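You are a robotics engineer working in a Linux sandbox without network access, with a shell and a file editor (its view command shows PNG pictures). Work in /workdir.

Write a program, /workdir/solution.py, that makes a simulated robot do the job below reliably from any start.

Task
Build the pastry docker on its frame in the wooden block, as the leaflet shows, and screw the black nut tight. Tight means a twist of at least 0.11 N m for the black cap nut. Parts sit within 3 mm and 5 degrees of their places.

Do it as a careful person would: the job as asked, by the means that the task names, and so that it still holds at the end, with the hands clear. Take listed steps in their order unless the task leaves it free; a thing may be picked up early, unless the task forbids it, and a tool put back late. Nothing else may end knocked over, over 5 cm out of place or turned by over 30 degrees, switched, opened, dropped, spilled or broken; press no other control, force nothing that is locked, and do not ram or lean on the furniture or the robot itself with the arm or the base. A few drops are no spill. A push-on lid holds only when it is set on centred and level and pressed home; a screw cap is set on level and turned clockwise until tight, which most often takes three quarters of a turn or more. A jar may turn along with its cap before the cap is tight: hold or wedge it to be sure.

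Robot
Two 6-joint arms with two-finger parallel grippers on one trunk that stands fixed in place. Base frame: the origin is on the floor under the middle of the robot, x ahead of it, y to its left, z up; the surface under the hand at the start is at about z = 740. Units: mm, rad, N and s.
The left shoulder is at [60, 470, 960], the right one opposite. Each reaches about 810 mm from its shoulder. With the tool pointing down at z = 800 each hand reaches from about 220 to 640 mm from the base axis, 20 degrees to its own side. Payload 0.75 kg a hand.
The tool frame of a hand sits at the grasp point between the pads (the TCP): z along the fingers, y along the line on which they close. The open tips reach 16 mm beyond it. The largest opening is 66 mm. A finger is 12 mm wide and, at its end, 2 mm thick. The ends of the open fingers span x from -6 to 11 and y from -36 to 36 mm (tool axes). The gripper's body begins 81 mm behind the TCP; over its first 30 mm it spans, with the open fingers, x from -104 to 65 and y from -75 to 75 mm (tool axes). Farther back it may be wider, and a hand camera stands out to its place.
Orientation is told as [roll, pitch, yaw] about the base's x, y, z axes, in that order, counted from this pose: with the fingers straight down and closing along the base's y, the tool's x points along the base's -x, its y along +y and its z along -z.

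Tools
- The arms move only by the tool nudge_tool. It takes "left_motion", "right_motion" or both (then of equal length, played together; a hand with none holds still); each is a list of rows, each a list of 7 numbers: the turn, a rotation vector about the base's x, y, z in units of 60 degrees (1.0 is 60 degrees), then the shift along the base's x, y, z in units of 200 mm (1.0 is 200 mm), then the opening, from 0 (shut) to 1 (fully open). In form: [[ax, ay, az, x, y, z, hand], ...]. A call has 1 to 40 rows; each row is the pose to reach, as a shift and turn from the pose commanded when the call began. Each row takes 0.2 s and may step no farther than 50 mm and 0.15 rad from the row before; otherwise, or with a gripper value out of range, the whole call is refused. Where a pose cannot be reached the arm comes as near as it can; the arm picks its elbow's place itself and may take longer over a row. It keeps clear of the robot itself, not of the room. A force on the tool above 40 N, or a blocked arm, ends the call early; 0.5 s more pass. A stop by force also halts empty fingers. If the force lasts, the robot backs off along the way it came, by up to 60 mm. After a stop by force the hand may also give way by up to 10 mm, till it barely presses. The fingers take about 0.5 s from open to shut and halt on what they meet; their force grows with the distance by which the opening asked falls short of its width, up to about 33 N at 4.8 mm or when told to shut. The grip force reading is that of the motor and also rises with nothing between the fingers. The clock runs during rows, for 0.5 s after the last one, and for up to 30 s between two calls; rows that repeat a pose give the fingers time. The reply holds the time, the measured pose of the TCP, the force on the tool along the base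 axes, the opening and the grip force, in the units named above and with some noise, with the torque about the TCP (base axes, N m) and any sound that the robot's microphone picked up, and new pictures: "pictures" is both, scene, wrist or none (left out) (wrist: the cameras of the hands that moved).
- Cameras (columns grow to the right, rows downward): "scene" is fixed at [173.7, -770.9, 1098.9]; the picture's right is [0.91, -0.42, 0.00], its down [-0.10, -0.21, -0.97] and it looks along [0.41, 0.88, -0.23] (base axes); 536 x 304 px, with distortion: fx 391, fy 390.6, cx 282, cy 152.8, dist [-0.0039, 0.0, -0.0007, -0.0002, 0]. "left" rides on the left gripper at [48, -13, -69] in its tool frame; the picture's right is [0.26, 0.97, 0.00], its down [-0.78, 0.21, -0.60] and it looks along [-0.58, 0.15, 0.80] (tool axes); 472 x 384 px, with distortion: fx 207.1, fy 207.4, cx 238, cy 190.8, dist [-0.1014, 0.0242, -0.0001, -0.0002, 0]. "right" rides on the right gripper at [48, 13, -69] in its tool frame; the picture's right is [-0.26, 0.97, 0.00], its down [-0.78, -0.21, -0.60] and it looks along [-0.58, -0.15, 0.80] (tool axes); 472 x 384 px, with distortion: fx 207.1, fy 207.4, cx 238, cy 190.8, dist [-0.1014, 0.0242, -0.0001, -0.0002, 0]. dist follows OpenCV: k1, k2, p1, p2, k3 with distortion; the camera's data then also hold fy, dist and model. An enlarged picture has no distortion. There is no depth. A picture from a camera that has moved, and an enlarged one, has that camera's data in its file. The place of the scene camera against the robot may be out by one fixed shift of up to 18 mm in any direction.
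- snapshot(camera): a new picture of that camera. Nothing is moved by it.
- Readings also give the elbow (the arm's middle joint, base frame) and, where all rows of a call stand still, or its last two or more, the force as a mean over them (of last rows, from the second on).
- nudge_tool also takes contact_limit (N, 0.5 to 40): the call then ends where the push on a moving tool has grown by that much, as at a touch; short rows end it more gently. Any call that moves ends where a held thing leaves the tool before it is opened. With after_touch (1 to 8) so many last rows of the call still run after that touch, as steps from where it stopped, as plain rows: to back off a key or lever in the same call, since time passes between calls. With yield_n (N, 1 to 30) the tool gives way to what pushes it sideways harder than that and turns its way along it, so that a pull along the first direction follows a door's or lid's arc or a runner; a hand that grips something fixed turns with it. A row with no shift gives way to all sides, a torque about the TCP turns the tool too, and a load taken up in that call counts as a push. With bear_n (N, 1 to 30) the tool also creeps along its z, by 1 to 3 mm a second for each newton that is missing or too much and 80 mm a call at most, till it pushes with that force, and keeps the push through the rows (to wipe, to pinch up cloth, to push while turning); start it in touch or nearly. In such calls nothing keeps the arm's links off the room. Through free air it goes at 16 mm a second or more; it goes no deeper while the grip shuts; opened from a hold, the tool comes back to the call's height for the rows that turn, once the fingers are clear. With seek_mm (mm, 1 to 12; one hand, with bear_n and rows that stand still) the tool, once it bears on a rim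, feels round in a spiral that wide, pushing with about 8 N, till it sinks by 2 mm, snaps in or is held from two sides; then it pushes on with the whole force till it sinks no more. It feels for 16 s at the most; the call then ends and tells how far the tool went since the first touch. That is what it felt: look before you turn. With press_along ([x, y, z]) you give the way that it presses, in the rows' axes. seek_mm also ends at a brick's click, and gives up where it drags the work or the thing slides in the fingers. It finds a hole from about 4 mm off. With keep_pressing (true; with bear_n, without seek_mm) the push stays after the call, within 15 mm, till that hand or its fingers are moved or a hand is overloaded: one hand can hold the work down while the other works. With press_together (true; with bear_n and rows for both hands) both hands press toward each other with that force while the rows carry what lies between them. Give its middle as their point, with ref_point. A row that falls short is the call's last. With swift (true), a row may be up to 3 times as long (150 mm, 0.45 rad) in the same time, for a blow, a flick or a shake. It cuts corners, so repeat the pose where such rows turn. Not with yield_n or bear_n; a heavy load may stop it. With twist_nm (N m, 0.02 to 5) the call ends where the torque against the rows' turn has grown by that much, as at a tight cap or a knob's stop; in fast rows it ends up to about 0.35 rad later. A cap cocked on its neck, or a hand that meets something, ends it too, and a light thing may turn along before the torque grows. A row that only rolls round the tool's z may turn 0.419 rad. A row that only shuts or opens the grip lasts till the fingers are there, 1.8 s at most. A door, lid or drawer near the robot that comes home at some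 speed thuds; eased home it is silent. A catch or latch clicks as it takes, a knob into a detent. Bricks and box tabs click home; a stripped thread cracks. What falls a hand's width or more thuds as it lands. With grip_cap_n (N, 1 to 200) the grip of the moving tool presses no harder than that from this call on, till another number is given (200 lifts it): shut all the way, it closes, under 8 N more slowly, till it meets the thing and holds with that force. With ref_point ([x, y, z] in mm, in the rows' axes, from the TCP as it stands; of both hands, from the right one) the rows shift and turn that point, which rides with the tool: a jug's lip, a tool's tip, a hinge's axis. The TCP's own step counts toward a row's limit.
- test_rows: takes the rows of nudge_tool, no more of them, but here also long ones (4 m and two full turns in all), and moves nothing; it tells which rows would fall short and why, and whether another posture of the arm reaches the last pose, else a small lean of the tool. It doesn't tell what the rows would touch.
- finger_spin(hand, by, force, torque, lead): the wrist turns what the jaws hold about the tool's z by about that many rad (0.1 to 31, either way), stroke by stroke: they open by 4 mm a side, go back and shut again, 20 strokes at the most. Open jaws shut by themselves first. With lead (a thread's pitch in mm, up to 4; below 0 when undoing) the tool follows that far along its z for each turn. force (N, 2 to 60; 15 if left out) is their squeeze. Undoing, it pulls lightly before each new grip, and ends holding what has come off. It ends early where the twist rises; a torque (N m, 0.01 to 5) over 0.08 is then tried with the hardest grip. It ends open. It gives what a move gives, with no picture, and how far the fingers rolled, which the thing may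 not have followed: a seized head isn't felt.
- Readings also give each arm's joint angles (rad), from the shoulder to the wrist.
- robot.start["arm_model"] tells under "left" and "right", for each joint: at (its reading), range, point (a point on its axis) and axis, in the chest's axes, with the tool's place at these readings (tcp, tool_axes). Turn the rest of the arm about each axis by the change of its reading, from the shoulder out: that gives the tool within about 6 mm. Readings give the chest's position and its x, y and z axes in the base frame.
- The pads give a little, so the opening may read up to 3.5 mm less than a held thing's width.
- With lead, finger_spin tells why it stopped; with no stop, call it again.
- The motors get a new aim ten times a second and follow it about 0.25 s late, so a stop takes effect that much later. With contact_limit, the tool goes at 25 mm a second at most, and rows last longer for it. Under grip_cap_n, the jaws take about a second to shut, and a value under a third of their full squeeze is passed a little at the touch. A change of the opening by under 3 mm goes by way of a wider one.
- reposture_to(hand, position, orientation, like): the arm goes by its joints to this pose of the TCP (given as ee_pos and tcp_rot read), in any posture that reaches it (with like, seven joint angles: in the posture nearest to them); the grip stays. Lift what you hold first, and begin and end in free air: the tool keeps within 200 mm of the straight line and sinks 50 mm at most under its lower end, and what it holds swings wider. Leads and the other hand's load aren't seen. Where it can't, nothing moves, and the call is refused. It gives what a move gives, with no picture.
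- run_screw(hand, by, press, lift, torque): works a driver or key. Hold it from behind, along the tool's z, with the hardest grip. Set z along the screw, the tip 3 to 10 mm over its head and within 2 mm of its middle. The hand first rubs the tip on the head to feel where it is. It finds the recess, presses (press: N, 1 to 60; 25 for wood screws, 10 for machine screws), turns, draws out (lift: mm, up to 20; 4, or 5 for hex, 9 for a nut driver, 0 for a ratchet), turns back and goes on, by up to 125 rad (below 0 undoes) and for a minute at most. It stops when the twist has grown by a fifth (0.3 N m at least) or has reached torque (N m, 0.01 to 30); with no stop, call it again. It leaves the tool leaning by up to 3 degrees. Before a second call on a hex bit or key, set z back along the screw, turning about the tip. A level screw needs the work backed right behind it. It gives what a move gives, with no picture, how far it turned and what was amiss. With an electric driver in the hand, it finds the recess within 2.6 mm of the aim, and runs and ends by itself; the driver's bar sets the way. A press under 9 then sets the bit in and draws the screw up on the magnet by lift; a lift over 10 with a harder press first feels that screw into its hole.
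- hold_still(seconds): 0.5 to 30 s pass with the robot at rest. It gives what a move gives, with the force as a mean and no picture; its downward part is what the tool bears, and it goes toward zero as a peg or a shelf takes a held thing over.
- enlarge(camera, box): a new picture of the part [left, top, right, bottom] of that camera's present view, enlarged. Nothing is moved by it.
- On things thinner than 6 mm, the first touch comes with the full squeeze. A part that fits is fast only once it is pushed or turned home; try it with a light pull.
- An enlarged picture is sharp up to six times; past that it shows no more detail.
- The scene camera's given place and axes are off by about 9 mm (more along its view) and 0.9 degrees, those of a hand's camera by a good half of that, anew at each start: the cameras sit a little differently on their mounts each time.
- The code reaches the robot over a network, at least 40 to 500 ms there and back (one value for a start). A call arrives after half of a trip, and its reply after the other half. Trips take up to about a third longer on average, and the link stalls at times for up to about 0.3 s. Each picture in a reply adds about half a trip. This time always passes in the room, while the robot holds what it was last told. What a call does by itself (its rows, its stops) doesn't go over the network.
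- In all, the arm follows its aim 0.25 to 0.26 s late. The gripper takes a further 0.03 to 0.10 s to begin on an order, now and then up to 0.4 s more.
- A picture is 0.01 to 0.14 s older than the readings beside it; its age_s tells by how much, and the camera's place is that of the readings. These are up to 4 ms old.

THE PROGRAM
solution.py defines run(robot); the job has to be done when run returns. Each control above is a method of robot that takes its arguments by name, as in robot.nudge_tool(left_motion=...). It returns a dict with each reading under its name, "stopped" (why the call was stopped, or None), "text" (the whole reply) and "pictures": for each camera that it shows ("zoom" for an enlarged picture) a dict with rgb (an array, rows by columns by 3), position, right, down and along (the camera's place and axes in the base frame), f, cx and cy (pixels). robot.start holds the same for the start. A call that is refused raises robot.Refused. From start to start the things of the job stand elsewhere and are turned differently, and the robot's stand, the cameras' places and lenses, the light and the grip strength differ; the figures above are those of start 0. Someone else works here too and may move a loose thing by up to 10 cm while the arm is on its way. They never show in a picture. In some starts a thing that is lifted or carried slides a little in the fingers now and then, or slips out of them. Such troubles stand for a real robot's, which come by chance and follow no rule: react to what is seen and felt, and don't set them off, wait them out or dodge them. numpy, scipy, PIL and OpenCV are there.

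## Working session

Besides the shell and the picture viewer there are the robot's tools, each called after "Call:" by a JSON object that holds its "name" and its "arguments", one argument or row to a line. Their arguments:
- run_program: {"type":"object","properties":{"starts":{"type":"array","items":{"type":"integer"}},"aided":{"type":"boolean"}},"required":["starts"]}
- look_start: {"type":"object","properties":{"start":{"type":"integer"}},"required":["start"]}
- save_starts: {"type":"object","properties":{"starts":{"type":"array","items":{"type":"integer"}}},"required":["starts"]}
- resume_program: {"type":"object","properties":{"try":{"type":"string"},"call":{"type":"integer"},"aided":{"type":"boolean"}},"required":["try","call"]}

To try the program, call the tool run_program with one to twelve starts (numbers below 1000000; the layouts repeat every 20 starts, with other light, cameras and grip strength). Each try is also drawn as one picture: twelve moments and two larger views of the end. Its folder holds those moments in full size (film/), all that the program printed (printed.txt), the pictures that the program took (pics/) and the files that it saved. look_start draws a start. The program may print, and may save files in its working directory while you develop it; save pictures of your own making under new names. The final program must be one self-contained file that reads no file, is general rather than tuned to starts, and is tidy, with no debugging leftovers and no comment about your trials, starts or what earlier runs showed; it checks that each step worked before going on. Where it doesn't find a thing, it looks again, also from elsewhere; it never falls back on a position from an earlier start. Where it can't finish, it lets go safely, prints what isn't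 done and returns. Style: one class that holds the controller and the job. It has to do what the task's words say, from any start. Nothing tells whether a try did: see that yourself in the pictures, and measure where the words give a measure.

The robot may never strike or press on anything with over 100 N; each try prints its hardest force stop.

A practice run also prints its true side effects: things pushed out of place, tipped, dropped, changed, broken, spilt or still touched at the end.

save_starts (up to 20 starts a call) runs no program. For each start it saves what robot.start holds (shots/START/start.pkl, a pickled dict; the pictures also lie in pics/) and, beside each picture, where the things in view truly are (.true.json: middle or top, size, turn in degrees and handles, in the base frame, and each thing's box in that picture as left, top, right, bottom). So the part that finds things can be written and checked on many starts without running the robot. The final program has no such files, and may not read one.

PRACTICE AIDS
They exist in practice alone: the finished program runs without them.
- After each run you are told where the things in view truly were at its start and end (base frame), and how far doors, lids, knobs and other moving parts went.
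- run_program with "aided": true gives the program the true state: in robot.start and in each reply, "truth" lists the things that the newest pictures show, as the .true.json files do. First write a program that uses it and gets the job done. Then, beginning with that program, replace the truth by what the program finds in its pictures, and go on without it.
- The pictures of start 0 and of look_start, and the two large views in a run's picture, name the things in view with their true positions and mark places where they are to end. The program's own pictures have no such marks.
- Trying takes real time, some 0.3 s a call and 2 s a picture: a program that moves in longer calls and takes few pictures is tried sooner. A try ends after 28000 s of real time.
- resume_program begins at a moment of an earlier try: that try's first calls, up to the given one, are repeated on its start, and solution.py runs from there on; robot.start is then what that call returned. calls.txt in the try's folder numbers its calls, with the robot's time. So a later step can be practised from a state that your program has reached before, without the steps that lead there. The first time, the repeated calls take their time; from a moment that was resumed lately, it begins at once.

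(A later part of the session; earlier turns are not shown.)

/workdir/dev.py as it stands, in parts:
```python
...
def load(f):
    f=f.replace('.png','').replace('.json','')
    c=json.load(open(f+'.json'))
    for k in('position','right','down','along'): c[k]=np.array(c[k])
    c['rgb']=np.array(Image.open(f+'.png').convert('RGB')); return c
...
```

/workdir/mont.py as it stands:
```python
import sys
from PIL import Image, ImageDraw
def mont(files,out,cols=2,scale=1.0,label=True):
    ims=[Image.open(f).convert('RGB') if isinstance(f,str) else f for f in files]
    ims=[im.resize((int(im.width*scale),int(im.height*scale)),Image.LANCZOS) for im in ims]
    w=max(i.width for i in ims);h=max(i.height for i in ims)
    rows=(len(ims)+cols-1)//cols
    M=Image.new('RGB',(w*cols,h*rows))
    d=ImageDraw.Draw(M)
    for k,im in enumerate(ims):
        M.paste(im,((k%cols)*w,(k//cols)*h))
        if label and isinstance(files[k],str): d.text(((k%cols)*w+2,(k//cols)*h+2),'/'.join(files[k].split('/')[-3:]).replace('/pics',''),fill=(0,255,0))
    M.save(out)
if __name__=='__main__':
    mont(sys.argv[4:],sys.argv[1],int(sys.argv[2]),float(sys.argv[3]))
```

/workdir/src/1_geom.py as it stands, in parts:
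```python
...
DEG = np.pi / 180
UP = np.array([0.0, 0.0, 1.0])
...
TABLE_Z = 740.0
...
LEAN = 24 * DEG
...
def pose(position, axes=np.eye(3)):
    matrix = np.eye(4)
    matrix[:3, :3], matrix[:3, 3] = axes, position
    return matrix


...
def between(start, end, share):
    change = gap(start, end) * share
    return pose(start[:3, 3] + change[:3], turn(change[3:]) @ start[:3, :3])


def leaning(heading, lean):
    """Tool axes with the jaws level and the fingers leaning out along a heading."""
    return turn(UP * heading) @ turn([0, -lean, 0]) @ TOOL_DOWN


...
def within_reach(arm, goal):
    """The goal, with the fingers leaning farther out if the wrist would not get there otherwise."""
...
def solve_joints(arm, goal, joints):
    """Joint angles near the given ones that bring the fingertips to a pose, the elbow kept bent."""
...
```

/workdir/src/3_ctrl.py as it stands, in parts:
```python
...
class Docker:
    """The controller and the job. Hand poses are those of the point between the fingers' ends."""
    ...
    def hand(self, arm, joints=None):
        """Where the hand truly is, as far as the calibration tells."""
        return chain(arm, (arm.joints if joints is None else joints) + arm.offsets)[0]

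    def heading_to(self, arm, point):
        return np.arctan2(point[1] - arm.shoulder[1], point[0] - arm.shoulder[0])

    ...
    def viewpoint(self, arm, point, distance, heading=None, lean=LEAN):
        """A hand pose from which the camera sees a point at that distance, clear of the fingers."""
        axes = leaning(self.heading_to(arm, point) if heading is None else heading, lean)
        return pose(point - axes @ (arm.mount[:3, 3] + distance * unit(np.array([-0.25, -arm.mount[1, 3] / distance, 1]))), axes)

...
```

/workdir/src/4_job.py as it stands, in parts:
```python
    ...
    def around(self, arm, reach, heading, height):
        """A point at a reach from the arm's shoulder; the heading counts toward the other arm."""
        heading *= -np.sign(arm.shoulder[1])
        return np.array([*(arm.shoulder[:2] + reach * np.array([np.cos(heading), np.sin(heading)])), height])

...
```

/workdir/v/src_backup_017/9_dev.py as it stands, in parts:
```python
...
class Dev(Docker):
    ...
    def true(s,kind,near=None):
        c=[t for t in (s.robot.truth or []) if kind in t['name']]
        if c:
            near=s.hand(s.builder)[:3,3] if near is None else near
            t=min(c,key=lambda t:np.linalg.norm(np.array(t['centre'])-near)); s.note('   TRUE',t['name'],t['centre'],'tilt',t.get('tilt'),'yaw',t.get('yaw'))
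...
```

```bash
cd /workdir && cat src/4_job.py
```

```text
    # ---- getting about

    def near_frame(self, points, margin):
        """Whether any of the points lies, seen from above, within the margin of the docker's frame."""
        if self.tip is None:
            return True
        frame = np.linspace(self.tip.frame[:2, 3], 1.5 * self.handle[:2] - 0.5 * self.tip.frame[:2, 3], 12)
        return np.linalg.norm(np.reshape(points, (-1, 1, 3))[..., :2] - frame, axis=2).min() < margin

    def travel(self, arm, goal):
        """Takes the hand to a pose, low and round the frame or else over it, once the other arm is parked."""
        if self.working not in (None, arm):
            self.park(self.working)
        self.working = arm
        start = self.hand(arm)
        straight = np.linspace(start[:3, 3], goal[:3, 3], 21)
        if np.linalg.norm(straight[-1, :2] - straight[0, :2]) < 15:
            return self.glide(arm, goal)
        shares = np.linspace(0, 1, 21)
        bows = [straight - np.outer(np.sin(np.pi * shares), [depth, 0, 0]) for depth in (0, 30, 60, 90, 120)]
        line = next((bow for bow in bows if not self.near_frame(bow, 105)), straight)
        way = [shifted(start, UP * max(0, self.safe_height(line[0]) - line[0, 2]))]
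        for point, share in zip(line[2::2], shares[2::2]):
            height = max(point[2], self.safe_height(line[np.abs(shares - share) < 0.16]))
            way.append(pose([*point[:2], height], between(start, goal, share)[:3, :3]))
        if way[1][2, 3] > way[0][2, 3] and self.near_frame(line[0], 110):
            way[0][2, 3] = way[1][2, 3]
        return self.glide(arm, *way, goal, pace=32)

    def safe_height(self, points):
        if self.tip is None:
            return TABLE_Z + 80
        return self.tip.frame[2, 3] + 30 if self.near_frame(points, 105) else self.tip.frame[2, 3] - AXLE_LENGTH + 5

    def around(self, arm, reach, heading, height):
        """A point at a reach from the arm's shoulder; the heading counts toward the other arm."""
        heading *= -np.sign(arm.shoulder[1])
        return np.array([*(arm.shoulder[:2] + reach * np.array([np.cos(heading), np.sin(heading)])), height])

    def reaches(self, arm, point):
        return 230 < np.linalg.norm(point[:2] - arm.shoulder[:2]) < REACH

    def park(self, arm):
        place = self.around(arm, 300, 20 * DEG, TABLE_Z + 190)
        self.working = arm
        self.travel(arm, pose(place, leaning(self.heading_to(arm, place), 0)))
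        self.working = None

    # ---- finding things

    def survey_points(self, arm):
        return [self.around(arm, reach, heading * DEG, TABLE_Z) for reach, heading in
                ((560, 25), (560, 57), (380, 45), (400, 10), (600, 3), (660, 40), (660, 20))]

    def scan(self, arm, point, distance):
        """Takes a wide picture toward a point and notes the parts that it seems to show."""
        self.travel(arm, self.viewpoint(arm, point, distance))
        view = self.look(arm)
        fresh = [SimpleNamespace(kind=kind, frame=pose(place), sightings=[])
                 for kind in WIDTH for place in spot_parts(view, kind)]
        fresh = [part for part in fresh if self.reaches(arm, part.frame[:3, 3]) and not self.on_frame(view, part.frame[:3, 3]) and
                 all(kind != part.kind or np.linalg.norm(place - part.frame[:3, 3]) > 20 for kind, place in self.rejected)]
        self.spotted = fresh + [old for old in self.spotted if np.linalg.norm(old.frame[:2, 3] - point[:2]) > 50 and
                                all(new.kind != old.kind or np.linalg.norm(gap(new.frame, old.frame)[:2]) > 45
                                    for new in fresh)]
        self.note("scan", [(part.kind, part.frame[:2, 3].round().tolist()) for part in fresh])
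        return view, sorted(fresh, key=lambda part: np.linalg.norm(part.frame[:2, 3] - point[:2]))

    def on_frame(self, view, place):
        """Whether what is seen toward a place is the stack on the axle."""
        if self.tip is None:
            return False
        axle = self.tip.frame[:3, 3] - np.outer(np.linspace(0, AXLE_LENGTH, 10), UP)
        return np.linalg.norm(np.cross(axle - place, unit(place - view.frame[:3, 3])), axis=1).min() < 18

    def learn_arm(self, arm):
        """Calibrates an arm and its camera on a wheel, seen from several sides."""
        camera_found, noted = False, self.spotted
        for point in self.survey_points(arm):
            self.travel(arm, self.viewpoint(arm, point, 260))
            camera_found = camera_found or self.find_camera(arm)
            if not camera_found:
                continue
            for wheel in [part for part in self.scan(arm, point, 260)[1] if part.kind == "wheel"][:3]:
                if self.reaches(arm, wheel.frame[:3, 3]) and self.circle(arm, wheel):
                    arm.calibrated, self.spotted = True, noted
                    self.scan(arm, point, 280)
                    return
                arm.things = []
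        raise RuntimeError(f"the {arm.name} arm found no wheel to calibrate on")

    def circle(self, arm, wheel):
        if not self.sight(arm, wheel, 20):
            return False
        for distance, heading, lean in ((190, 0, 18), (150, 35, 22), (150, -35, 22), (145, 0, 8), (150, 0, 30)):
            place = wheel.frame[:3, 3]
            self.glide(arm, self.viewpoint(arm, place, distance, self.heading_to(arm, place) + heading * DEG, lean * DEG))
            if not self.sight(arm, wheel, 20):
                return False
        return True

    def find_axle(self):
        """Finds the frame by its handle, then the axle at one end of it. The arm that reaches it builds."""
        self.tip = None
        for outlooks in (((690, 45), (640, 55)), ((690, 25), (690, 65), (520, 55), (520, 25), (660, 5))):
            for arm in (self.builder, self.helper):
                for reach, heading in outlooks:
                    point = self.around(arm, reach, heading * DEG, TABLE_Z + HANDLE_HEIGHT)
                    handle = spot_handle(self.scan(arm, point, 260)[0])
                    for side in (1, -1) if handle else ():
                        place = handle[0] + side * 115 * handle[1] + UP * 47
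                        if self.reaches(arm, place) and self.confirm_axle(arm, place):
                            self.handle = handle[0]
                            self.builder, self.helper = arm, self.arms[arm is self.arms[0]]
                            return
        raise RuntimeError("the frame's axle was not found")

    def confirm_axle(self, arm, place):
        """Looks for the axle's collar, or for the top wheel on it, and from there for its tip."""
        kind, depth = ("wheel", self.seat((self.level - 1) // 2 * 2)) if self.level else ("collar", self.seat(0))
        self.glide(arm, self.viewpoint(arm, place, 165))
        foot = self.measure(arm, kind, any_spin(kind, pose(place - UP * depth)), 35)
        if foot is None:
            return False
        tip = SimpleNamespace(kind="tip", frame=pose(self.placed(arm, foot)[:3, 3] + UP * depth), sightings=[])
        if self.sight(arm, tip, 8) or self.sight(arm, tip, 20):
            self.tip = tip
        return self.tip is not None

    def find(self, kind):
        """Gives an arm and a part of that kind that it has just measured; the builder's parts go first."""
        sweep = [(arm, point) for arm in (self.builder, self.helper) for point in self.survey_points(arm)]
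        left_to_scan = [(arm, point, distance) for distance in (280, 220) for arm, point in sweep]
        for _ in range(60):
            noted = [(arm is self.helper, np.linalg.norm(gap(self.hand(arm), part.frame)[:3]), arm, part.frame[:3, 3])
                     for arm in self.arms for part in self.spotted
                     if part.kind == kind and self.reaches(arm, part.frame[:3, 3])]
            if noted:
                arm, place = min(noted, key=lambda entry: entry[:2])[2:]
                for part in self.scan(arm, place, 190)[1]:
                    if part.kind == kind and np.linalg.norm(part.frame[:2, 3] - place[:2]) < 50:
                        self.spotted = [other for other in self.spotted if other is not part]
                        if self.sight(arm, part, 14):
                            return arm, part
                        self.rejected.append((kind, part.frame[:3, 3]))
            elif left_to_scan:
                if len(left_to_scan) == len(sweep):
                    self.rejected = []
                self.scan(*left_to_scan.pop(0))
        raise RuntimeError(f"no {kind} was found")

    # ---- handling parts

    def grasp_pose(self, arm, part):
        """Where the hand takes a part; on a wheel the fingers meet two opposite spikes."""
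        heading = self.heading_to(arm, part.frame[:3, 3])
        if part.kind == "wheel":
            heading += wrapped(spin_of(part.frame) - heading, PITCH)
        beyond = 1.0 if part.kind == "nut" else 3.0
        return pose(part.frame[:3, 3] + turn(UP * heading) @ [beyond, 0, GRIP_HEIGHT[part.kind]], leaning(heading, LEAN))

    def pick(self, arm, part):
        """Grips a part and lifts it. Gives its pose in the hand, or None."""
        arm.opening = min(FULL_OPENING, WIDTH[part.kind] + 22)
        self.travel(arm, shifted(self.grasp_pose(arm, part), UP * 40))
        self.glide(arm, shifted(self.grasp_pose(arm, part), UP * 7))
        if not self.sight(arm, part, 5):
            return None
        self.settle(arm, self.grasp_pose(arm, part), (1.6, 1.2), 4)
        held = inverse(self.hand(arm)) @ part.frame
        held[1, 3] = 0
        self.set_opening(arm, 0)
        self.glide(arm, shifted(self.hand(arm), UP * 25), free=False)
        return self.check_held(arm, part.kind, held)

    def holding(self, arm):
        return arm.opening == 0 and self.reading[arm.name + "_grip_width"] > 5

    def check_held(self, arm, kind, held, askew=10 * DEG):
        """Measures where a part sits in the fingers, between which it may have swung. None if gone or askew."""
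        if not self.holding(arm):
            return None
        guesses = [self.hand(arm) @ pose(held[:3, 3], turn([0, pivot * DEG, 0]) @ held[:3, :3])
                   for pivot in ((0, -8, 8, -16, 16, -26, 26) if kind == "wheel" else (0, -8, 8))]
        found = self.measure(arm, kind, guesses, 6, (6, 0.1 if kind == "wheel" else 0.04))
        if found is None:
            return None
        held = inverse(self.hand(arm, found[0])) @ self.placed(arm, found)
        self.note("held", held[:3, 3], "axis", held[:3, 2], "width", self.reading[arm.name + "_grip_width"])
        return held if tilt_of(pose(0, leaning(0, LEAN)) @ held) < askew else None

    @staticmethod
    def holding_at(held, place, heading):
        """The hand pose that has the held part upright at a place, with the fingers along a heading."""
        axes = leaning(heading, LEAN)
        axes = swing(axes @ held[:3, 2], UP) @ axes
        return pose(place - axes @ held[:3, 3], axes)

    def release(self, arm, kind, height):
        self.set_opening(arm, WIDTH[kind] + 16)
        self.glide(arm, shifted(self.hand(arm), UP * max(0, height - self.hand(arm)[2, 3])), free=False)
        arm.opening = FULL_OPENING

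    def set_down(self, arm, kind):
        """Sets whatever the hand holds on the table between the arms, and opens it."""
        middle = (self.builder.shoulder + self.helper.shoulder) / 2
        spot = np.array([middle[0] + 305, middle[1], TABLE_Z])
        goal = pose(spot + UP * GRIP_HEIGHT[kind], leaning(self.heading_to(arm, spot), LEAN))
        if self.holding(arm):
            self.travel(arm, shifted(goal, UP * 30))
        if not self.holding(arm):
            arm.opening = FULL_OPENING
            self.glide(arm, shifted(self.hand(arm), UP * 20), free=False)
            return
        for depth in (3, 8, 13):
            self.glide(arm, shifted(goal, -UP * depth), pace=6, free=False)
            self.note("set down", gap(goal, self.hand(arm))[:3])
            if gap(goal, self.hand(arm))[2] > 3 - depth:
                break
        self.release(arm, kind, TABLE_Z + 50)
        self.spotted.append(SimpleNamespace(kind=kind, frame=pose(spot)))

    def fetch(self, kind):
        """Ends with a part of that kind in the builder's hand. Gives its pose there."""
        for _ in range(10):
            arm, part = self.find(kind)
            held = self.pick(arm, part)
            if held is not None and arm is self.builder:
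                return held
            if not self.holding(arm):
                self.spotted.append(part)
            self.set_down(arm, kind)
        raise RuntimeError(f"a {kind} could not be picked up")

    # ---- stacking

    @staticmethod
    def seat(level):
        """How far below the tip the underside of the part at that level belongs."""
        return AXLE_LENGTH - 10.0 * level

    def axle_heading(self, kind):
        """The fingers' heading at the axle: clear of the frame's bend, or for the nut where its first stroke begins."""
        tip = self.tip.frame[:3, 3]
        heading = self.heading_to(self.builder, tip)
        if kind == "nut":
            return heading + 15 * DEG
        return heading + np.clip(wrapped(spin_to(tip, self.handle) - heading, np.pi), -20 * DEG, 20 * DEG)

    def over_tip(self, held, height):
        place = self.tip.frame[:3, 3] + UP * height
        return self.holding_at(held, place, self.axle_heading(ORDER[self.level]))

    def from_tip(self, held):
        way = (self.hand(self.builder) @ held)[:3, 3] - self.tip.frame[:3, 3]
        self.note("from tip", way)
        return way

    def line_up(self, kind, held, touched):
        """Measures the tip and the held part from one pose. Gives the part's pose in the hand, or None.

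        A part that has touched the axle may hang on it, and is not carried off to look for the frame."""
        arm = self.builder
        self.travel(arm, self.over_tip(held, 40))
        self.tip.sightings = []
        if not self.holding(arm) or self.sight(arm, self.tip, 6) or self.sight(arm, self.tip, 25) or touched:
            return self.check_held(arm, kind, held)
        self.set_down(arm, kind)
        self.find_axle()
        return None

    def hover(self, held):
        """Brings the held part to just above the tip, centred."""
        self.glide(self.builder, self.over_tip(held, 10))
        for _ in range(5):
            self.glide(self.builder, self.over_tip(held, 3.5), pace=4)
            way = self.from_tip(held)
            if np.hypot(*way[:2]) < 0.9 or way[2] < -1:
                break

    def slip_on(self, held, enough):
        """Lowers the held part lightly on the tip. Tells whether it sank by enough."""
        self.hover(held)
        miss = np.zeros(3)
        for depth in (5, 9):
            self.glide(self.builder, shifted(self.over_tip(held, -depth), -miss), pace=3, free=False)
            way = self.from_tip(held)
            if way[2] < -enough:
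                return True
            miss[:2] = way[:2]
        return False

    def thread(self, kind, held):
        """Puts the held part on the axle, lowers it to its seat and lets go. Tells whether it got there."""
        arm = self.builder
        for attempt in range(8):
            held = self.line_up(kind, held, attempt > 0)
            if held is None:
                break
            if self.slip_on(held, 3.5):
                self.glide(arm, self.over_tip(held, -13), pace=6, free=False)
                seen = self.check_held(arm, kind, held, 22 * DEG)
                if seen is not None and np.hypot(*self.from_tip(seen)[:2]) < 5.5 and self.from_tip(seen)[2] < -6:
                    held = shifted(held, carry(seen, 5 * UP) - carry(held, 5 * UP))
                    self.glide(arm, self.over_tip(held, 1 - self.seat(self.level)), pace=10, free=False)
                    self.from_tip(held)
                    self.release(arm, kind, self.tip.frame[2, 3] + 30)
                    return True
        return False

    def seated(self, kind, depth):
        """Whether a part of that kind is seen on the axle, that far below the tip."""
        arm, place = self.builder, self.tip.frame[:3, 3] - UP * depth
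        for side in (0, 25, -25):
            if side or np.linalg.norm(gap(self.hand(arm), self.tip.frame)[:2]) > 15:
                heading = self.axle_heading("wheel") + side * DEG
                self.travel(arm, pose(self.tip.frame[:3, 3] + UP * 30, leaning(heading, LEAN)))
            found = self.measure(arm, kind, any_spin(kind, pose(place)), 5, (4, 0.02))
            if found:
                miss = self.placed(arm, found)[:3, 3] - place
                if np.hypot(*miss[:2]) < 8 and abs(miss[2]) < 4.5:
                    return True
        return False

    def lost_at_axle(self, kind):
        """Frees the builder's hand after a failure. Tells whether the part had left it over the axle."""
        arm = self.builder
        lost = not self.holding(arm) and np.linalg.norm(gap(self.hand(arm), self.tip.frame)[:2]) < 20
        self.set_down(arm, kind)
        return lost

    def stack(self, kind):
        for _ in range(6):
            threaded = self.thread(kind, self.fetch(kind))
            if (threaded or self.lost_at_axle(kind)) and self.seated(kind, self.seat(self.level)):
                return
            if threaded:
                raise RuntimeError(f"a {kind} went on the axle but is not seen at its place")
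        raise RuntimeError(f"a {kind} would not go on the axle")

    # ---- the nut

    def nut_grasp(self, place, side):
        """The hand pose on the nut, swung about the axle by side (counterclockwise from above).

        The arm does not reach the axle with its fingers upright, so the leaning hand swings round it."""
        heading = self.heading_to(self.builder, place) + side
        return pose(place + turn(UP * heading) @ [3.0, 0, 5.5], leaning(heading, STROKE_LEAN))

    def start_nut(self, held):
        """Sets the held nut on the tip and gives it a first stroke under a light push. Tells whether it is on.

        Its thread may catch at once, so it is lifted again only if it clearly stands on the rim."""
        arm = self.builder
        for attempt in range(8):
            held = self.line_up("nut", held, attempt > 0)
            if held is None:
                break
            sunk = self.slip_on(held, 2.0)
            seen = self.check_held(arm, "nut", held)
            if self.holding(arm) and (sunk or seen is not None and self.from_tip(seen)[2] < -2):
                held = held if seen is None else seen
                place = self.tip.frame[:3, 3] - UP * (NUT_SET_ON + 4)
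                self.glide(arm, self.holding_at(held, place, self.axle_heading("nut") - 45 * DEG), pace=14, free=False)
                seen = self.check_held(arm, "nut", held)
                if seen is None or self.from_tip(seen)[2] < -1:
                    return True
        return False

    def regrip_nut(self, place, side, force):
        """Opens, swings back to a side, measures the nut and grips it. Gives its place, or None if it is gone."""
        arm = self.builder
        for back_off in (0, 10, 25, 10):
            self.set_opening(arm, WIDTH["nut"] + 14)
            self.glide(arm, shifted(self.nut_grasp(place, side), UP * back_off), pace=33)
            found = self.measure(arm, "nut", [pose(place)], 5, (6, 0.01))
            miss = self.placed(arm, found)[:3, 3] - place if found else None
            if miss is None or np.hypot(*miss[:2]) > 12 or abs(miss[2]) > 5:
                continue
            place = place + miss
            if np.abs(gap(self.hand(arm), self.nut_grasp(place, side))[:3]).max() > 2.5:
                self.settle(arm, self.nut_grasp(place, side), (2.0, 2.0), 3)
            self.note("nut from tip", place - self.tip.frame[:3, 3])
            if abs(self.set_opening(arm, 0, grip_cap_n=force) - WIDTH["nut"]) < 4:
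                self.tip.frame[:2, 3] = place[:2]
                return place
        return None

    def twist(self):
        """The clockwise twist that the builder's motors read."""
        self.note("twist", self.reading[self.builder.name + "_torque"], self.reading[self.builder.name + "_wrist_force"])
        return self.reading[self.builder.name + "_torque"][2]

    def tighten(self, place, idle):
        """Turns the gripped nut on by small steps. Gives the twist that it bears beyond the idle reading."""
        twists = [0.0]
        for side in np.arange(17, -14, -3) * DEG:
            if self.glide(self.builder, self.nut_grasp(place, side), pace=5, free=False):
                break
            twists.append(self.twist() - idle)
            if twists[-1] > AIMED_TWIST and twists[-2] > TIGHT or min(twists[-5:]) > 1.3 * TIGHT:
                return np.mean(twists[-2:])
        return 0.0

    def screw(self):
        """Turns the nut down stroke by stroke until it is tight. Tells whether it stayed on the axle."""
        arm, place = self.builder, self.tip.frame[:3, 3] - UP * NUT_SET_ON
        idle, resisted = [0.0], False
        for stroke in range(40):
            place = self.regrip_nut(place, 20 * DEG if resisted else STROKE, 200 if resisted else 20)
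            if place is None:
                return False
            if resisted:
                twist, resisted = self.tighten(place, np.median(idle)), False
                if twist > TIGHT:
                    print(f"The nut bears a twist of {twist:.2f} N m.")
                    return True
            else:
                end = shifted(self.nut_grasp(place, -STROKE), -UP * (2 if stroke < 3 else 0))
                resisted = bool(self.glide(arm, end, pace=33, free=False, twist_nm=0.13))
                if not resisted:
                    idle.append(self.twist())
                    resisted = idle[-1] > np.median(idle) + TIGHT or stroke > 28
        raise RuntimeError("the nut does not get tight")

    def fit_nut(self):
        arm = self.builder
        for _ in range(5):
            started = self.start_nut(self.fetch("nut"))
            on_axle = started or self.lost_at_axle("nut") and self.seated("nut", NUT_SET_ON)
            while on_axle:
                tight = self.screw()
                self.release(arm, "nut", self.tip.frame[2, 3] + 30)
                if tight and self.seated("nut", NUT_HOME):
                    return
                if tight:
                    raise RuntimeError("the nut is tight but not seen at its place")
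                on_axle = False
            self.set_opening(arm, FULL_OPENING, grip_cap_n=200)
        raise RuntimeError("the nut would not go on the axle")

    # ---- the job

    def build(self):
        for arm in self.arms:
            self.regain_aim(arm)
        for arm in (self.helper, self.builder):
            self.learn_arm(arm)
        self.find_axle()
        for kind in ORDER:
            if kind == "nut":
                self.fit_nut()
            else:
                self.stack(kind)
            self.level += 1
            self.note("=== LEVEL", self.level)

    def clear_away(self):
        """Lets go of whatever is held, safely, and takes the hand away from the work."""
        arm = self.working
        if arm is None:
            return
        kind = ORDER[min(self.level, len(ORDER) - 1)]
        if self.holding(arm) and self.near_frame(self.hand(arm)[:3, 3], 12) and \
                self.hand(arm)[2, 3] < self.tip.frame[2, 3] + 6:
            self.release(arm, kind, self.tip.frame[2, 3] + 30)
        elif self.holding(arm):
            self.set_down(arm, kind)
        self.park(arm)

    def run(self):
        try:
            self.build()
            print("The docker is built and its nut is tight.")
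        except (RuntimeError, self.robot.Refused) as trouble:
            print(f"Not done: {trouble}. Still to fit: {', '.join(ORDER[self.level:])}.")
        try:
            self.clear_away()
        except self.robot.Refused as trouble:
            print(f"Not done: the hand could not be taken clear ({trouble}).")
```

```bash
cd /workdir && cat src/9_dev.py x8.py x10.py ed.py t5.py dev.py; ls runs | tail -30; cat runs/019_start8/calls.txt | sed -n 55,85p
```

```text
import pickle, time
from PIL import Image
np.set_printoptions(precision=2, suppress=True, linewidth=220)
class Spy:
    def __init__(s, robot):
        s.robot=robot; s.start=robot.start; s.Refused=robot.Refused; s.n=0; s.t=0; s.truth=robot.start.get('truth'); s.log=[]
    def __getattr__(s, name):
        def f(**k):
            r=getattr(s.robot,name)(**k); s.n+=1; s.t=r.get('time',s.t)
            if r.get('truth'): s.truth=r['truth']
            s.log.append((s.n,name,k,{a:b for a,b in r.items() if a not in('pictures','text')}))
            if r.get('stopped'): print('  [%d] STOPPED'%s.n,name,r['stopped'])
            extra=[l for l in r['text'].split('\n') if not l.startswith(('time','left_','right_','chest','left joints','right joints')) and 'it has an f' not in l and l.strip()] if name not in('snapshot',) else []
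            if extra: print('  [%d] %s:'%(s.n,name),' | '.join(extra)[:400])
            return r
        return f
class Dev(Docker):
    def __init__(s, robot):
        s.fits=[]
        super().__init__(Spy(robot))
    def note(s,*w):
        if w[0]=='=== LEVEL': s.save('level%d'%w[1])
        print('[%d %.0fs]'%(s.robot.n,s.robot.t),*[round(x,2) if isinstance(x,float) else x for x in w])
    def seen(s,view,kind,frame,score):
        s.note('seen',kind,frame[:3,3],'axis',np.degrees(frame[:2,2]),'score',float(score))
        if kind in WIDTH: s.true(kind,frame[:3,3])
        s.fits.append(dict(n=s.robot.n,kind=kind,frame=frame,score=score,cam=view.frame,joints=view.joints,f=view.f,centre=view.centre))
        im=np.clip(view.rgb,0,255).astype('uint8').copy(); Image.fromarray(im).save('raw_%03d.png'%s.robot.n)
        _,px,_,_,outer=traced(view,kind,frame)
        for u,o in zip(px,outer): cv2.circle(im,tuple(np.round(np.clip(u,-99,999)).astype(int)),0 if kind=='tip' else 1,(0,255,0) if o else (0,120,255),-1)
        cv2.putText(im,'%d %s %.2f'%(s.robot.n,kind,score),(4,376),0,.6,(255,255,255),1)
        Image.fromarray(im).save('fit_%03d_%s.jpg'%(s.robot.n,kind),quality=88)
    def dump(s):
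        pickle.dump(dict(fits=s.fits,log=s.robot.log,arms=[{k:v for k,v in vars(a).items() if k!='lens'} for a in s.arms]),open('log.pkl','wb'))
    def save(s,tag):
        for a in s.arms: a.lens={k:(v if k!='rgb' else np.zeros(v.shape,'uint8')) for k,v in a.lens.items()}
        st={k:v for k,v in vars(s).items() if k not in('robot','fits','reading')}
        open('state_%03d_%s.z'%(s.robot.n,tag),'wb').write(zlib.compress(pickle.dumps((s.robot.n,st))))
    def true(s,kind,near=None):
        c=[t for t in (s.robot.truth or []) if kind in t['name']]
        if c:
            near=s.hand(s.builder)[:3,3] if near is None else near
            t=min(c,key=lambda t:np.linalg.norm(np.array(t['centre'])-near)); s.note('   TRUE',t['name'],t['centre'],'tilt',t.get('tilt'),'yaw',t.get('yaw'))
import zlib,base64
def restore(robot,blob):
    d=Dev.__new__(Dev); d.fits=[]; d.robot=Spy(robot)
    d.robot.n,st=pickle.loads(zlib.decompress(base64.b64decode(blob))); vars(d).update(st)
    d.take(robot.start if 'left_ee_pos' in robot.start else d.robot.hold_still(seconds=.5)); return d
def run(robot):
    d=Dev(robot)
    try: d.run()
    finally: d.dump()
def run(robot):
    d=Dev(robot); arm=d.builder; rng=np.random.default_rng(int(abs(robot.start['left_ee_pos'][0])*10))
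    try:
        for a in d.arms: d.regain_aim(a)
        d.park(d.helper)
        d.learn_arm(arm); d.find_axle()
        for kind,spot in (('spacer',np.array([400,120,TABLE_Z])),('nut',np.array([560,260,TABLE_Z]))):
            for k in range(5):
                held=d.fetch(kind)
                h=rng.uniform(50,130)
                goal=pose(spot+UP*h,leaning(d.heading_to(arm,spot),LEAN+rng.uniform(-.1,.4)))
                d.travel(arm,goal); arm.opening=50; d.glide(arm,shifted(goal,[10,-10,10]))
                arm.opening=66; d.scan(arm,spot,260)
                t=min([t for t in d.robot.truth if kind in t['name']],key=lambda t:np.linalg.norm(np.array(t['centre'])-spot))
                print('DROP',kind,round(h),t)
                if t['tilt']>10 and not(kind=='spacer' and t['tilt']>170):
                    c=[p for p in d.spotted if p.kind==kind]
                    place=min(c,key=lambda p:np.linalg.norm(p.frame[:3,3]-t['centre'])).frame[:3,3] if c else np.array(t['centre'])
                    for side in (0,40,-40,20):
                        d.travel(arm,d.viewpoint(arm,place,160,d.heading_to(arm,place)+side*DEG)); d.measure(arm,kind,[pose(place)],14)
                    break
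    except RuntimeError as e: print(e)
    finally: d.dump()
def sub(f,a,b,n=1):
    s=open(f).read(); assert a in s,(f,a); open(f,'w').write(s.replace(a,b) if n==0 else s.replace(a,b,n))
def cut(f,a,b,new):
    s=open(f).read(); i=s.index(a); j=s.index(b,i); open(f,'w').write(s[:i]+new+s[j:])
g,v,b,c,j='src/1_geom.py','src/2_vision.py','src/2b_blobs.py','src/3_ctrl.py','src/4_job.py'
from dev import *
import re
L=lib()
def fits(run,kind):
    D=pickle.load(open(run+'/log.pkl','rb')); T={}
    for l in open(run+'/printed.txt'):
        m=re.match(r'\[(\d+) .*TRUE (.*) \[(.*)\] tilt (\d+) yaw (.*)',l)
        if m and kind in m[2]: T[int(m[1])]=(np.array(eval(m[3])),float(m[4]),float(m[5]))
    for f in D['fits']:
        if f['kind']==kind:
            v=SimpleNamespace(rgb=np.float32(Image.open(run+'/raw_%03d.png'%f['n'])),frame=f['cam'],f=f['f'],centre=f['centre'],k1=0.,k2=0.)
            yield f,v,T.get(f['n'])
if __name__=='__main__':
    rows=[]
    for f,v,t in fits('runs/014_start13','nut'):
        if t is None: continue
        F=L['pose'](f['frame'][:3,3],L['swing'](L['UP'],f['frame'][:3,2])); eye=L['carry'](L['inverse'](F),v.frame[:3,3]); near=np.arctan2(eye[1],eye[0])
        A=np.radians(np.arange(1440)/4+t[2]); R=np.linspace(15,10.5,64)
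        P=np.stack([R[:,None]*np.cos(A),R[:,None]*np.sin(A),0*R[:,None]*A],-1)
        px=L['project'](v,L['carry'](F,P)); im=cv2.remap(v.rgb,np.float32(px[...,0]),np.float32(px[...,1]),cv2.INTER_LINEAR)
        im=np.uint8(255*(im/255)**.6)*(np.cos(A-near)>0.1)[None,:,None]; im=np.uint8(im); im[:6,::120]=(0,255,0); rows.append(im)
    Image.fromarray(np.concatenate(rows)).save('v/a.png')
import json,glob,pickle,numpy as np,cv2
from PIL import Image
from mont import mont
np.set_printoptions(precision=2,suppress=True,linewidth=200)
def load(f):
    f=f.replace('.png','').replace('.json','')
    c=json.load(open(f+'.json'))
    for k in('position','right','down','along'): c[k]=np.array(c[k])
    c['rgb']=np.array(Image.open(f+'.png').convert('RGB')); return c
def lib():
    g={}
    for f in ('src/1_geom.py','src/2_vision.py','src/2b_blobs.py'): exec(open(f).read(),g)
    return g
from types import SimpleNamespace
def toview(c):
    from scipy.spatial.transform import Rotation
    F=np.eye(4); F[:3,:3]=Rotation.from_matrix(np.c_[c['right'],c['down'],c['along']]).as_matrix(); F[:3,3]=c['position']
    d=c.get('dist',[0,0])
    return SimpleNamespace(rgb=c['rgb'].astype(np.float32),frame=F,f=c['f'],centre=np.array([c['cx'],c['cy']]),k1=d[0],k2=d[1])
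def draw(L,v,items,s=1.5,crop=None):
    im=cv2.resize(np.clip(v.rgb,0,255).astype('uint8'),None,fx=s,fy=s); U=[]
    for kind,F in items:
        _,px,_,ac,outer=L['traced'](v,kind,F); U.append(px)
        for u,o in zip(px,outer): cv2.circle(im,tuple(np.round((u+.5)*s-.5).astype(int)),1,(0,255,0) if o else (0,120,255),-1)
    im=Image.fromarray(im)
    if crop:
        c=(np.concatenate(U).min(0)+np.concatenate(U).max(0))/2*s; im=im.crop((int(c[0]-crop/2),int(c[1]-crop/2),int(c[0]+crop/2),int(c[1]+crop/2)))
    return im
016_start1
016_start3
016_start5
016_start8
017_start5
017_start8
018_start11
018_start14
018_start15
018_start16
018_start2
018_start3
018_start4
018_start5
018_start6
018_start7
018_start8
018_start9
019_start0
019_start1
019_start10
019_start12
019_start13
019_start2
019_start3
019_start4
019_start5
019_start6
019_start8
019_start9
55 93.1 s snapshot
56 93.3 s enlarge
57 97.4 s nudge_tool
58 98.9 s nudge_tool
59 99.0 s enlarge
60 101.1 s nudge_tool
61 102.3 s nudge_tool
62 103.6 s nudge_tool
63 103.7 s enlarge
64 106.2 s nudge_tool
65 107.4 s nudge_tool
66 108.6 s nudge_tool
67 108.8 s snapshot
68 112.8 s nudge_tool
69 113.0 s snapshot
70 113.2 s enlarge
71 118.9 s nudge_tool
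72 120.1 s nudge_tool
73 121.0 s reposture_to
74 121.1 s enlarge
75 122.8 s nudge_tool
76 124.4 s nudge_tool
77 124.5 s snapshot
78 129.1 s nudge_tool
79 129.2 s snapshot
80 133.8 s nudge_tool
81 133.9 s snapshot
82 136.0 s nudge_tool
83 136.2 s snapshot
84 137.3 s nudge_tool
85 137.5 s snapshot
```

```bash
cd /workdir && python - <<'E'
import pickle,numpy as np
np.set_printoptions(precision=2,suppress=True,linewidth=220)
D=pickle.load(open('runs/019_start8/log.pkl','rb'))
for n,name,k,r in D['log']:
    if 58<=n<=84 and 'left_ee_pos' in r:
        print(n,name,len(k.get('left_motion',[])),np.array(r['left_ee_pos']),np.array(r['left_tcp_rot']),np.array(r['left_joint angles']),np.array(r['left_wrist_force']),r.get('stopped'))
a=D['arms'][0]; print(np.degrees(a['offsets']))
s=pickle.load(open('shots/8/start.pkl','rb')) if __import__('os').path.exists('shots/8/start.pkl') else None
print(s['arm_model']['left'])
E
grep -n "^\[6[0-9] \|^  \[6[0-9]\]\|^\[7[0-9] \|^  \[7[0-9]\]\|DROP" runs/019_start8/printed.txt | cut -c1-420 | head -40
```

```text
58 nudge_tool 4 [398.7 125.2 764.4] [ 0.02 -0.39 -0.81] [ 0.8   0.58  0.    1.86 -0.03  0.31  0.02] [-0.5  0.6  0.5] None
60 nudge_tool 3 [398.2 126.1 757.2] [ 0.02 -0.39 -0.81] [ 0.8   0.59  0.    1.86 -0.04  0.29  0.03] [ 1.4 -0.5  1.7] None
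61 nudge_tool 2 [397.4 125.9 757. ] [ 0.01 -0.39 -0.8 ] [ 0.8   0.6   0.    1.86 -0.03  0.29  0.03] [-0.4 -0.7  1.4] None
62 nudge_tool 3 [397.  125.8 781.3] [ 0.   -0.39 -0.79] [ 0.8   0.54  0.    1.86 -0.01  0.36  0.02] [ 1.3 -1.1 -2.4] None
64 nudge_tool 6 [389.2 130.1 848.5] [ 0.01 -0.76 -0.82] [ 0.8   0.31  0.    2.15 -0.02 -0.08  0.  ] [ 1.8 -1.2 -1.8] None
65 nudge_tool 3 [398.  120.5 857.5] [ 0.   -0.76 -0.81] [ 0.8   0.31  0.    2.1  -0.1  -0.03  0.09] [-0.5  1.4  1.1] None
66 nudge_tool 14 [396.1 123.3 856.5] [ 0.01 -0.74 -0.81] [ 0.8   0.31  0.    2.1  -0.07 -0.    0.07] [ 1.1 -1.4 -1. ] None
68 nudge_tool 16 [427.3  91.9 788.7] [ 0.   -0.68 -0.8 ] [ 0.8   0.58  0.    1.89  0.01 -0.01 -0.01] [ 1.3  1.  -1.5] None
71 nudge_tool 22 [469.6  47.4 780.7] [ 0.03 -0.79 -0.85] [ 0.8   0.73  0.    1.67 -0.09 -0.05  0.06] [-0.7  0.3 13.5] None
72 nudge_tool 8 [486.9  28.7 779.5] [ 0.03 -0.9  -0.85] [ 0.8   0.8   0.    1.6  -0.07 -0.16  0.04] [ 2.2 -2.3  1.2] stopped in row 3 (left hand): the force on the tool passed its limit at 40 N (the readings are from after the stop); the commanded pose is now the measured one
73 reposture_to 0 [485.1  29.8 779.5] [ 0.04 -0.88 -0.86] [ 0.8   0.79  0.    1.61 -0.09 -0.14  0.04] [ 2.  -1.8 -0.5] None
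75 nudge_tool 3 [481.5  32.6 800.7] [ 0.04 -0.87 -0.86] [ 0.8   0.73  0.    1.63 -0.08 -0.09  0.04] [ 1.8 -2.8 -2.2] None
76 nudge_tool 19 [480.8  35.2 848.2] [ 0.05 -0.87 -0.88] [ 0.8   0.62  0.    1.65 -0.1   0.    0.05] [ 1.8 -3.3 -1.1] None
78 nudge_tool 18 [580.9 165.2 924.3] [ 0.09 -0.89 -0.54] [ 0.56  0.47  0.    1.62  2.56 -0.18 -2.55] [ 2.9 -2.7 -1.2] None
80 nudge_tool 17 [465.8 -18.7 924. ] [ 0.12 -1.02 -1.02] [ 0.88  0.55  0.    1.57  0.21  0.   -0.28] [ 2.6 -2.5 -0.8] None
82 nudge_tool 28 [ 593.3 -120.9  956. ] [ 1.94 -1.49 -2.81] [ 0.83  1.22  0.    0.54 -0.19 -0.23  0.11] [-3.6  4.   2. ] None
84 nudge_tool 40 [ 593.5 -121.2  954.1] [ 1.91 -1.49 -2.78] [ 0.83  1.22  0.    0.54 -0.19 -0.23  0.11] [-2.8  4.4  1.2] None
[-0.   -0.03 -0.54  2.11 -1.22 -1.6 ]
{'at': [1.05261, 0.2721, 0.0, 1.19101, 0.00052, 1.70065, 1.04859], 'range': [[-3.05433, 3.05433], [-1.81514, 1.22173], [0.0, 0.0], [0.03491, 3.10669], [-3.05433, 3.05433], [-1.8326, 2.19911], [-3.05433, 3.05433]], 'point': [[60.0, 470.0, -48.0], [60.0, 470.0, 0.0], [60.0, 470.0, 0.0], [128.3, 350.1, 273.0], [226.8, 177.4, 294.4], [276.1, 91.0, 305.2], [274.9, 93.0, 200.5]], 'axis': [[0.0, 0.0, -1.0], [0.8687, 0.4953, 0.0], [0.0, 0.0, 0.0], [0.8687, 0.4953, 0.0], [-0.4924, 0.8637, -0.1075], [0.8688, 0.4952, -0.0006], [0.0115, -0.019, 0.9998]], 'slides': [False, False, False, False, False, False, False], 'tcp': [273.9, 94.8, 105.5], 'tool_axes': [[-0.9999, 0.0033, 0.0107], [0.0035, 0.9998, 0.0189], [-0.0107, 0.019, -0.9998]]}
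36:DROP spacer 55 {'name': 'red spacer', 'centre': [391.0, 134.0, 745.0], 'size': [19.0, 19.0, 10.0], 'yaw': -109.0, 'tilt': 0, 'foot_top_z': [740.0, 750.0]}
48:DROP spacer 68 {'name': 'red spacer', 'centre': [398.0, 126.0, 745.0], 'size': [19.0, 19.0, 10.0], 'yaw': -161.0, 'tilt': 180, 'foot_top_z': [740.0, 750.0]}
55:[60 101s] settle [-0.32  0.46 -0.55] [-0.07  0.1   0.08]
56:[63 104s] seen spacer [400.7  118.78 766.13] axis [0.82 0.44] score 0.83
57:[63 104s]    TRUE red spacer [397.0, 126.0, 770.0] tilt 179 yaw -160.0
58:[63 104s] held [5.64 0.43 1.94] axis [-0.41  0.   -0.91] width 17.6
59:  [65] nudge_tool: heard: thud
60:  [66] nudge_tool: left hand out of reach, approached as far as the arm can: row 2 (row 2: the arm can't take that pose from this posture; short by 8.0 mm and 0.017 rad)
61:[67 109s] scan [('wheel', [524.0, 203.0]), ('spacer', [410.0, 112.0])]
62:DROP spacer 100 {'name': 'red spacer', 'centre': [406.0, 118.0, 745.0], 'size': [19.0, 19.0, 10.0], 'yaw': -159.0, 'tilt': 180, 'foot_top_z': [740.0, 750.0]}
63:[69 113s] scan [('spacer', [408.0, 112.0])]
64:[70 113s] seen spacer [410.16 111.37 740.74] axis [ 0.45 -0.43] score 0.71
65:[70 113s]    TRUE red spacer [406.0, 118.0, 745.0] tilt 180 yaw -159.0
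66:  [72] STOPPED nudge_tool stopped in row 3 (left hand): the force on the tool passed its limit at 40 N (the readings are from after the stop); the commanded pose is now the measured one
67:  [72] nudge_tool: stops so far: 1, the hardest at 40 N | stopped in row 3 (left hand): the force on the tool passed its limit at 40 N (the readings are from after the stop); the commanded pose is now the measured one
68:  [73] reposture_to: stops so far: 1, the hardest at 40 N
69:[74 121s] seen spacer [410.16 111.37 740.74] axis [ 0.45 -0.43] score 0.0
70:[74 121s]    TRUE red spacer [406.0, 118.0, 745.0] tilt 180 yaw -159.0
71:  [75] nudge_tool: stops so far: 1, the hardest at 40 N
72:  [76] nudge_tool: left hand out of reach, approached as far as the arm can: row 2 (row 2: the arm can't take that pose from this posture; short by 12.0 mm and 0.017 rad) | stops so far: 1, the hardest at 40 N
73:[77 124s] scan []
74:  [78] nudge_tool: stops so far: 1, the hardest at 40 N
75:[79 129s] scan []
```

```bash
cd /workdir && cat > t12.py <<'E'
from dev import *
import sys
sys.path.insert(0,'.')
g={}
for f in ('src/1_geom.py','src/2_vision.py','src/2b_blobs.py','src/3_ctrl.py','src/4_job.py'):
    pass
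exec(''.join(open(f).read() for f in ('src/1_geom.py','src/2_vision.py','src/2b_blobs.py','src/3_ctrl.py','src/4_job.py')),g)
globals().update(g)
def docker(n=0):
    return Docker(SimpleNamespace(start=pickle.load(open('shots/%d/start.pkl'%n,'rb'))))
if __name__=='__main__':
    d=docker(); a=d.arms[0]
    for r in (250,300,350,400,450,500,550,600,650):
        p=d.around(a,r,40*DEG,TABLE_Z+5); h=d.heading_to(a,p); out=[]
        for F in (pose(p,leaning(h,LEAN)),pose(p+UP*40,leaning(h,LEAN)),pose(p+UP*150,leaning(h,LEAN)),d.viewpoint(a,p,190),d.viewpoint(a,p,280),d.viewpoint(a,p,150,h,30*DEG)):
            J=a.home_joints.copy(); S=d.hand(a)
            for s in np.linspace(0,1,30): J=solve_joints(a,within_reach(a,between(S,F,s)),J)
            out.append(J[[2,3,4]])
        print(r,*out)
    for n in range(20):
        T={}
        for f in glob.glob('shots/%d/pics/*.true.json'%n):
            t=json.load(open(f)); t=t if isinstance(t,list) else t.get('things',t)
            for x in t: T[(x['name'],tuple(x['centre']))]=x
        dd=docker(n)
        rs=[min(np.linalg.norm(np.array(c[:2])-a.shoulder[:2]) for a in dd.arms) for (nm,c) in T if any(k in nm for k in('wheel','spacer','nut'))]
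        print(n,len(rs),np.round(sorted(rs)), dd.arms[0].shoulder, [(c) for nm,c in T if 'block' in nm])
E
python t12.py
```

```text
250 [ 2.78 -3.14  0.27] [ 2.78 -0.   -0.03] [2.62 0.   0.59] [2.86 0.   0.31] [2.81 0.   0.94] [ 2.92 -3.15  0.13]
300 [ 2.61 -3.14  0.16] [2.61 0.   0.03] [2.47 0.   0.55] [2.71 0.   0.26] [2.72 0.   0.75] [ 2.76 -3.15  0.1 ]
350 [ 2.43 -0.   -0.05] [2.43 0.   0.11] [2.31 0.   0.54] [2.54 0.   0.27] [2.59 0.   0.64] [ 2.58 -0.02 -0.04]
400 [2.24 0.   0.06] [2.24 0.   0.19] [2.14 0.   0.57] [2.37 0.   0.31] [2.45 0.   0.59] [2.4  0.03 0.03]
450 [2.04 0.   0.17] [2.04 0.   0.28] [1.94 0.   0.62] [2.18 0.   0.36] [2.29 0.   0.58] [2.21 0.01 0.11]
500 [1.83 0.   0.29] [1.82 0.   0.39] [1.73 0.   0.69] [1.98 0.   0.44] [2.11 0.   0.6 ] [2.01 0.   0.2 ]
550 [1.58 0.   0.42] [1.58 0.   0.5 ] [1.49 0.   0.78] [1.76 0.   0.53] [1.92 0.   0.65] [1.79 0.   0.31]
600 [1.3  0.   0.56] [1.3  0.   0.64] [1.19 0.   0.9 ] [1.52 0.   0.64] [1.71 0.   0.72] [1.55 0.   0.42]
650 [0.93 0.   0.75] [0.93 0.   0.83] [0.77 0.   1.09] [1.22 0.   0.77] [1.46 0.   0.81] [1.26 0.   0.57]
0 8 [476. 482. 514. 521. 582. 584. 618. 626.] [ 59.9 469.9 960. ] [(536.0, 0.0, 783.0)]
1 8 [483. 486. 518. 543. 584. 584. 621. 640.] [ 59.8 470.1 960. ] [(536.0, 0.0, 783.0)]
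2 8 [478. 493. 521. 527. 584. 594. 627. 630.] [ 60.1 469.9 959.9] [(536.0, 0.0, 783.0)]
3 8 [483. 494. 518. 549. 584. 594. 620. 648.] [ 60.2 470.1 959.8] [(536.0, 0.0, 783.0)]
4 8 [484. 485. 514. 530. 588. 591. 619. 636.] [ 59.9 469.8 959.9] [(536.0, 0.0, 783.0)]
5 8 [487. 489. 524. 528. 588. 595. 628. 634.] [ 59.71 470.12 960.2 ] [(536.0, 0.0, 783.0)]
6 8 [478. 481. 517. 521. 581. 584. 619. 627.] [ 60.  470.  959.9] [(536.0, 0.0, 783.0)]
7 8 [483. 486. 516. 518. 584. 595. 620. 628.] [ 60.1 470.  960.1] [(536.0, 0.0, 783.0)]
8 8 [483. 491. 518. 553. 584. 588. 621. 646.] [ 59.91 470.02 960.2 ] [(536.0, 0.0, 783.0)]
9 8 [483. 492. 519. 531. 586. 595. 625. 634.] [ 59.9 470.1 960.3] [(536.0, 0.0, 783.0)]
10 8 [483. 492. 517. 530. 587. 595. 624. 634.] [ 60.1 469.9 960. ] [(536.0, 0.0, 783.0)]
11 8 [483. 484. 518. 535. 584. 587. 620. 637.] [ 60.1 470.  960.1] [(536.0, 0.0, 783.0)]
12 8 [483. 487. 518. 528. 584. 593. 620. 635.] [ 60.1 470.  960.1] [(536.0, 0.0, 783.0)]
13 8 [478. 483. 518. 521. 584. 585. 621. 627.] [ 59.8 470.1 960.1] [(536.0, 0.0, 783.0)]
14 8 [478. 483. 518. 521. 584. 585. 621. 627.] [ 59.8 470.1 960. ] [(536.0, 0.0, 783.0)]
15 8 [478. 491. 517. 521. 585. 595. 625. 627.] [ 59.8 470.1 959.9] [(536.0, 0.0, 783.0)]
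16 8 [483. 483. 518. 531. 584. 587. 620. 634.] [ 60.1 470.1 960.1] [(536.0, 0.0, 783.0)]
17 8 [483. 483. 518. 521. 584. 589. 620. 629.] [ 59.9 469.9 960.1] [(536.0, 0.0, 783.0)]
18 8 [487. 488. 518. 528. 591. 595. 623. 635.] [ 60.2 470.  960. ] [(536.0, 0.0, 783.0)]
19 8 [478. 486. 521. 522. 584. 587. 624. 627.] [ 60.  469.8 960.2] [(536.0, 0.0, 783.0)]
```

```bash
cd /workdir && grep -n "" runs/019_start6/printed.txt | grep -n "\[14[0-9] \|\[15[0-9] \|DROP nut" | cut -c1-260 | head -30; ls runs/019_start6/pics | grep -v json | sed -n 1,200p | tr '\n' ' '; sed -n 140,156p runs/019_start6/calls.txt
```

```text
106:106:DROP nut 98 {'name': 'black cap nut', 'centre': [555.0, 257.0, 757.0], 'size': [26.0, 26.0, 17.0], 'yaw': -90.0, 'tilt': 0, 'foot_top_z': [749.0, 766.0]}
118:118:DROP nut 108 {'name': 'black cap nut', 'centre': [582.0, 236.0, 757.0], 'size': [26.0, 26.0, 17.0], 'yaw': -79.0, 'tilt': 0, 'foot_top_z': [749.0, 766.0]}
125:125:[140 249s] settle [-0.54  0.1  -0.33] [-0.13  0.32 -0.  ]
126:126:[143 252s] seen nut [589.81 239.61 775.08] axis [-0.1  -0.93] score 0.69
127:127:[143 252s]    TRUE black cap nut [583.0, 238.0, 781.0] tilt 0 yaw -79.0
128:128:[143 252s] held [3.54 0.52 5.8 ] axis [-0.41 -0.01 -0.91] width 24.7
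129:129:[147 261s] scan [('wheel', [628.0, 299.0]), ('wheel', [519.0, 211.0]), ('nut', [563.0, 258.0])]
130:130:DROP nut 83 {'name': 'black cap nut', 'centre': [553.0, 259.0, 757.0], 'size': [26.0, 26.0, 17.0], 'yaw': -78.0, 'tilt': 0, 'foot_top_z': [749.0, 766.0]}
131:131:[149 265s] scan [('wheel', [630.0, 300.0]), ('wheel', [519.0, 211.0])]
132:132:[151 270s] scan []
133:133:[153 274s] scan [('wheel', [628.0, 299.0]), ('wheel', [519.0, 212.0]), ('nut', [563.0, 259.0])]
134:134:[155 278s] scan [('wheel', [628.0, 299.0]), ('wheel', [518.0, 211.0]), ('nut', [564.0, 261.0])]
135:135:[156 278s] seen nut [558.57 260.33 752.21] axis [1.01 0.34] score 0.81
136:136:[156 278s]    TRUE black cap nut [553.0, 259.0, 757.0] tilt 0 yaw -78.0
137:137:[159 284s] seen nut [558.42 260.34 751.54] axis [ 1.01 -0.15] score 0.76
138:138:[159 284s]    TRUE black cap nut [553.0, 259.0, 757.0] tilt 0 yaw -78.0
139:139:[159 284s] calibration [-0.   -0.17 -0.12 -0.6  -1.41 -1.79 -0.19  0.02  0.03] rms 0.7
146:146:DROP nut 122 {'name': 'black cap nut', 'centre': [554.0, 257.0, 757.0], 'size': [26.0, 26.0, 17.0], 'yaw': -79.0, 'tilt': 0, 'foot_top_z': [749.0, 766.0]}
158:158:DROP nut 70 {'name': 'black cap nut', 'centre': [553.0, 259.0, 757.0], 'size': [26.0, 26.0, 17.0], 'yaw': -78.0, 'tilt': 0, 'foot_top_z': [749.0, 766.0]}
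000_left.png 000_right.png 000_scene.png 006_zoom.png 009_left.png 010_zoom.png 012_zoom.png 015_zoom.png 018_zoom.png 020_zoom.png 023_zoom.png 026_left.png 028_left.png 031_zoom.png 032_zoom.png 035_left.png 036_zoom.png 040_zoom.png 044_left.png 046_left.png 047_zoom.png 051_zoom.png 056_zoom.png 061_left.png 064_left.png 065_zoom.png 069_zoom.png 074_zoom.png 079_left.png 082_left.png 083_zoom.png 087_zoom.png 093_zoom.png 098_left.png 100_left.png 101_zoom.png 105_zoom.png 109_zoom.png 114_left.png 117_left.png 118_zoom.png 121_zoom.png 126_zoom.png 131_left.png 133_left.png 134_zoom.png 138_zoom.png 142_zoom.png 147_left.png 149_left.png 150_zoom.png 154_zoom.png 158_zoom.png 163_left.png 165_left.png 166_zoom.png 169_zoom.png 174_zoom.png 178_left.png 181_left.png 183_left.png 185_left.png 187_left.png 188_zoom.png 192_zoom.png 196_zoom.png 200_left.png 203_left.png 204_zoom.png 207_zoom.png 211_zoom.png 216_left.png 140 249.0 s nudge_tool
141 250.3 s nudge_tool
142 251.7 s nudge_tool
143 251.9 s enlarge
144 256.1 s nudge_tool
145 257.4 s nudge_tool
146 261.0 s nudge_tool
147 261.3 s snapshot
148 265.0 s nudge_tool
149 265.3 s snapshot
150 269.5 s nudge_tool
151 269.7 s snapshot
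152 273.9 s nudge_tool
153 274.2 s snapshot
154 277.9 s nudge_tool
155 278.2 s snapshot
156 278.5 s enlarge
```

```bash
cd /workdir && python mont.py v/a.png 2 1.3 runs/019_start6/pics/178_left.png runs/019_start6/pics/181_left.png runs/019_start6/pics/183_left.png runs/019_start6/pics/187_left.png
```

```text
(no output)
```

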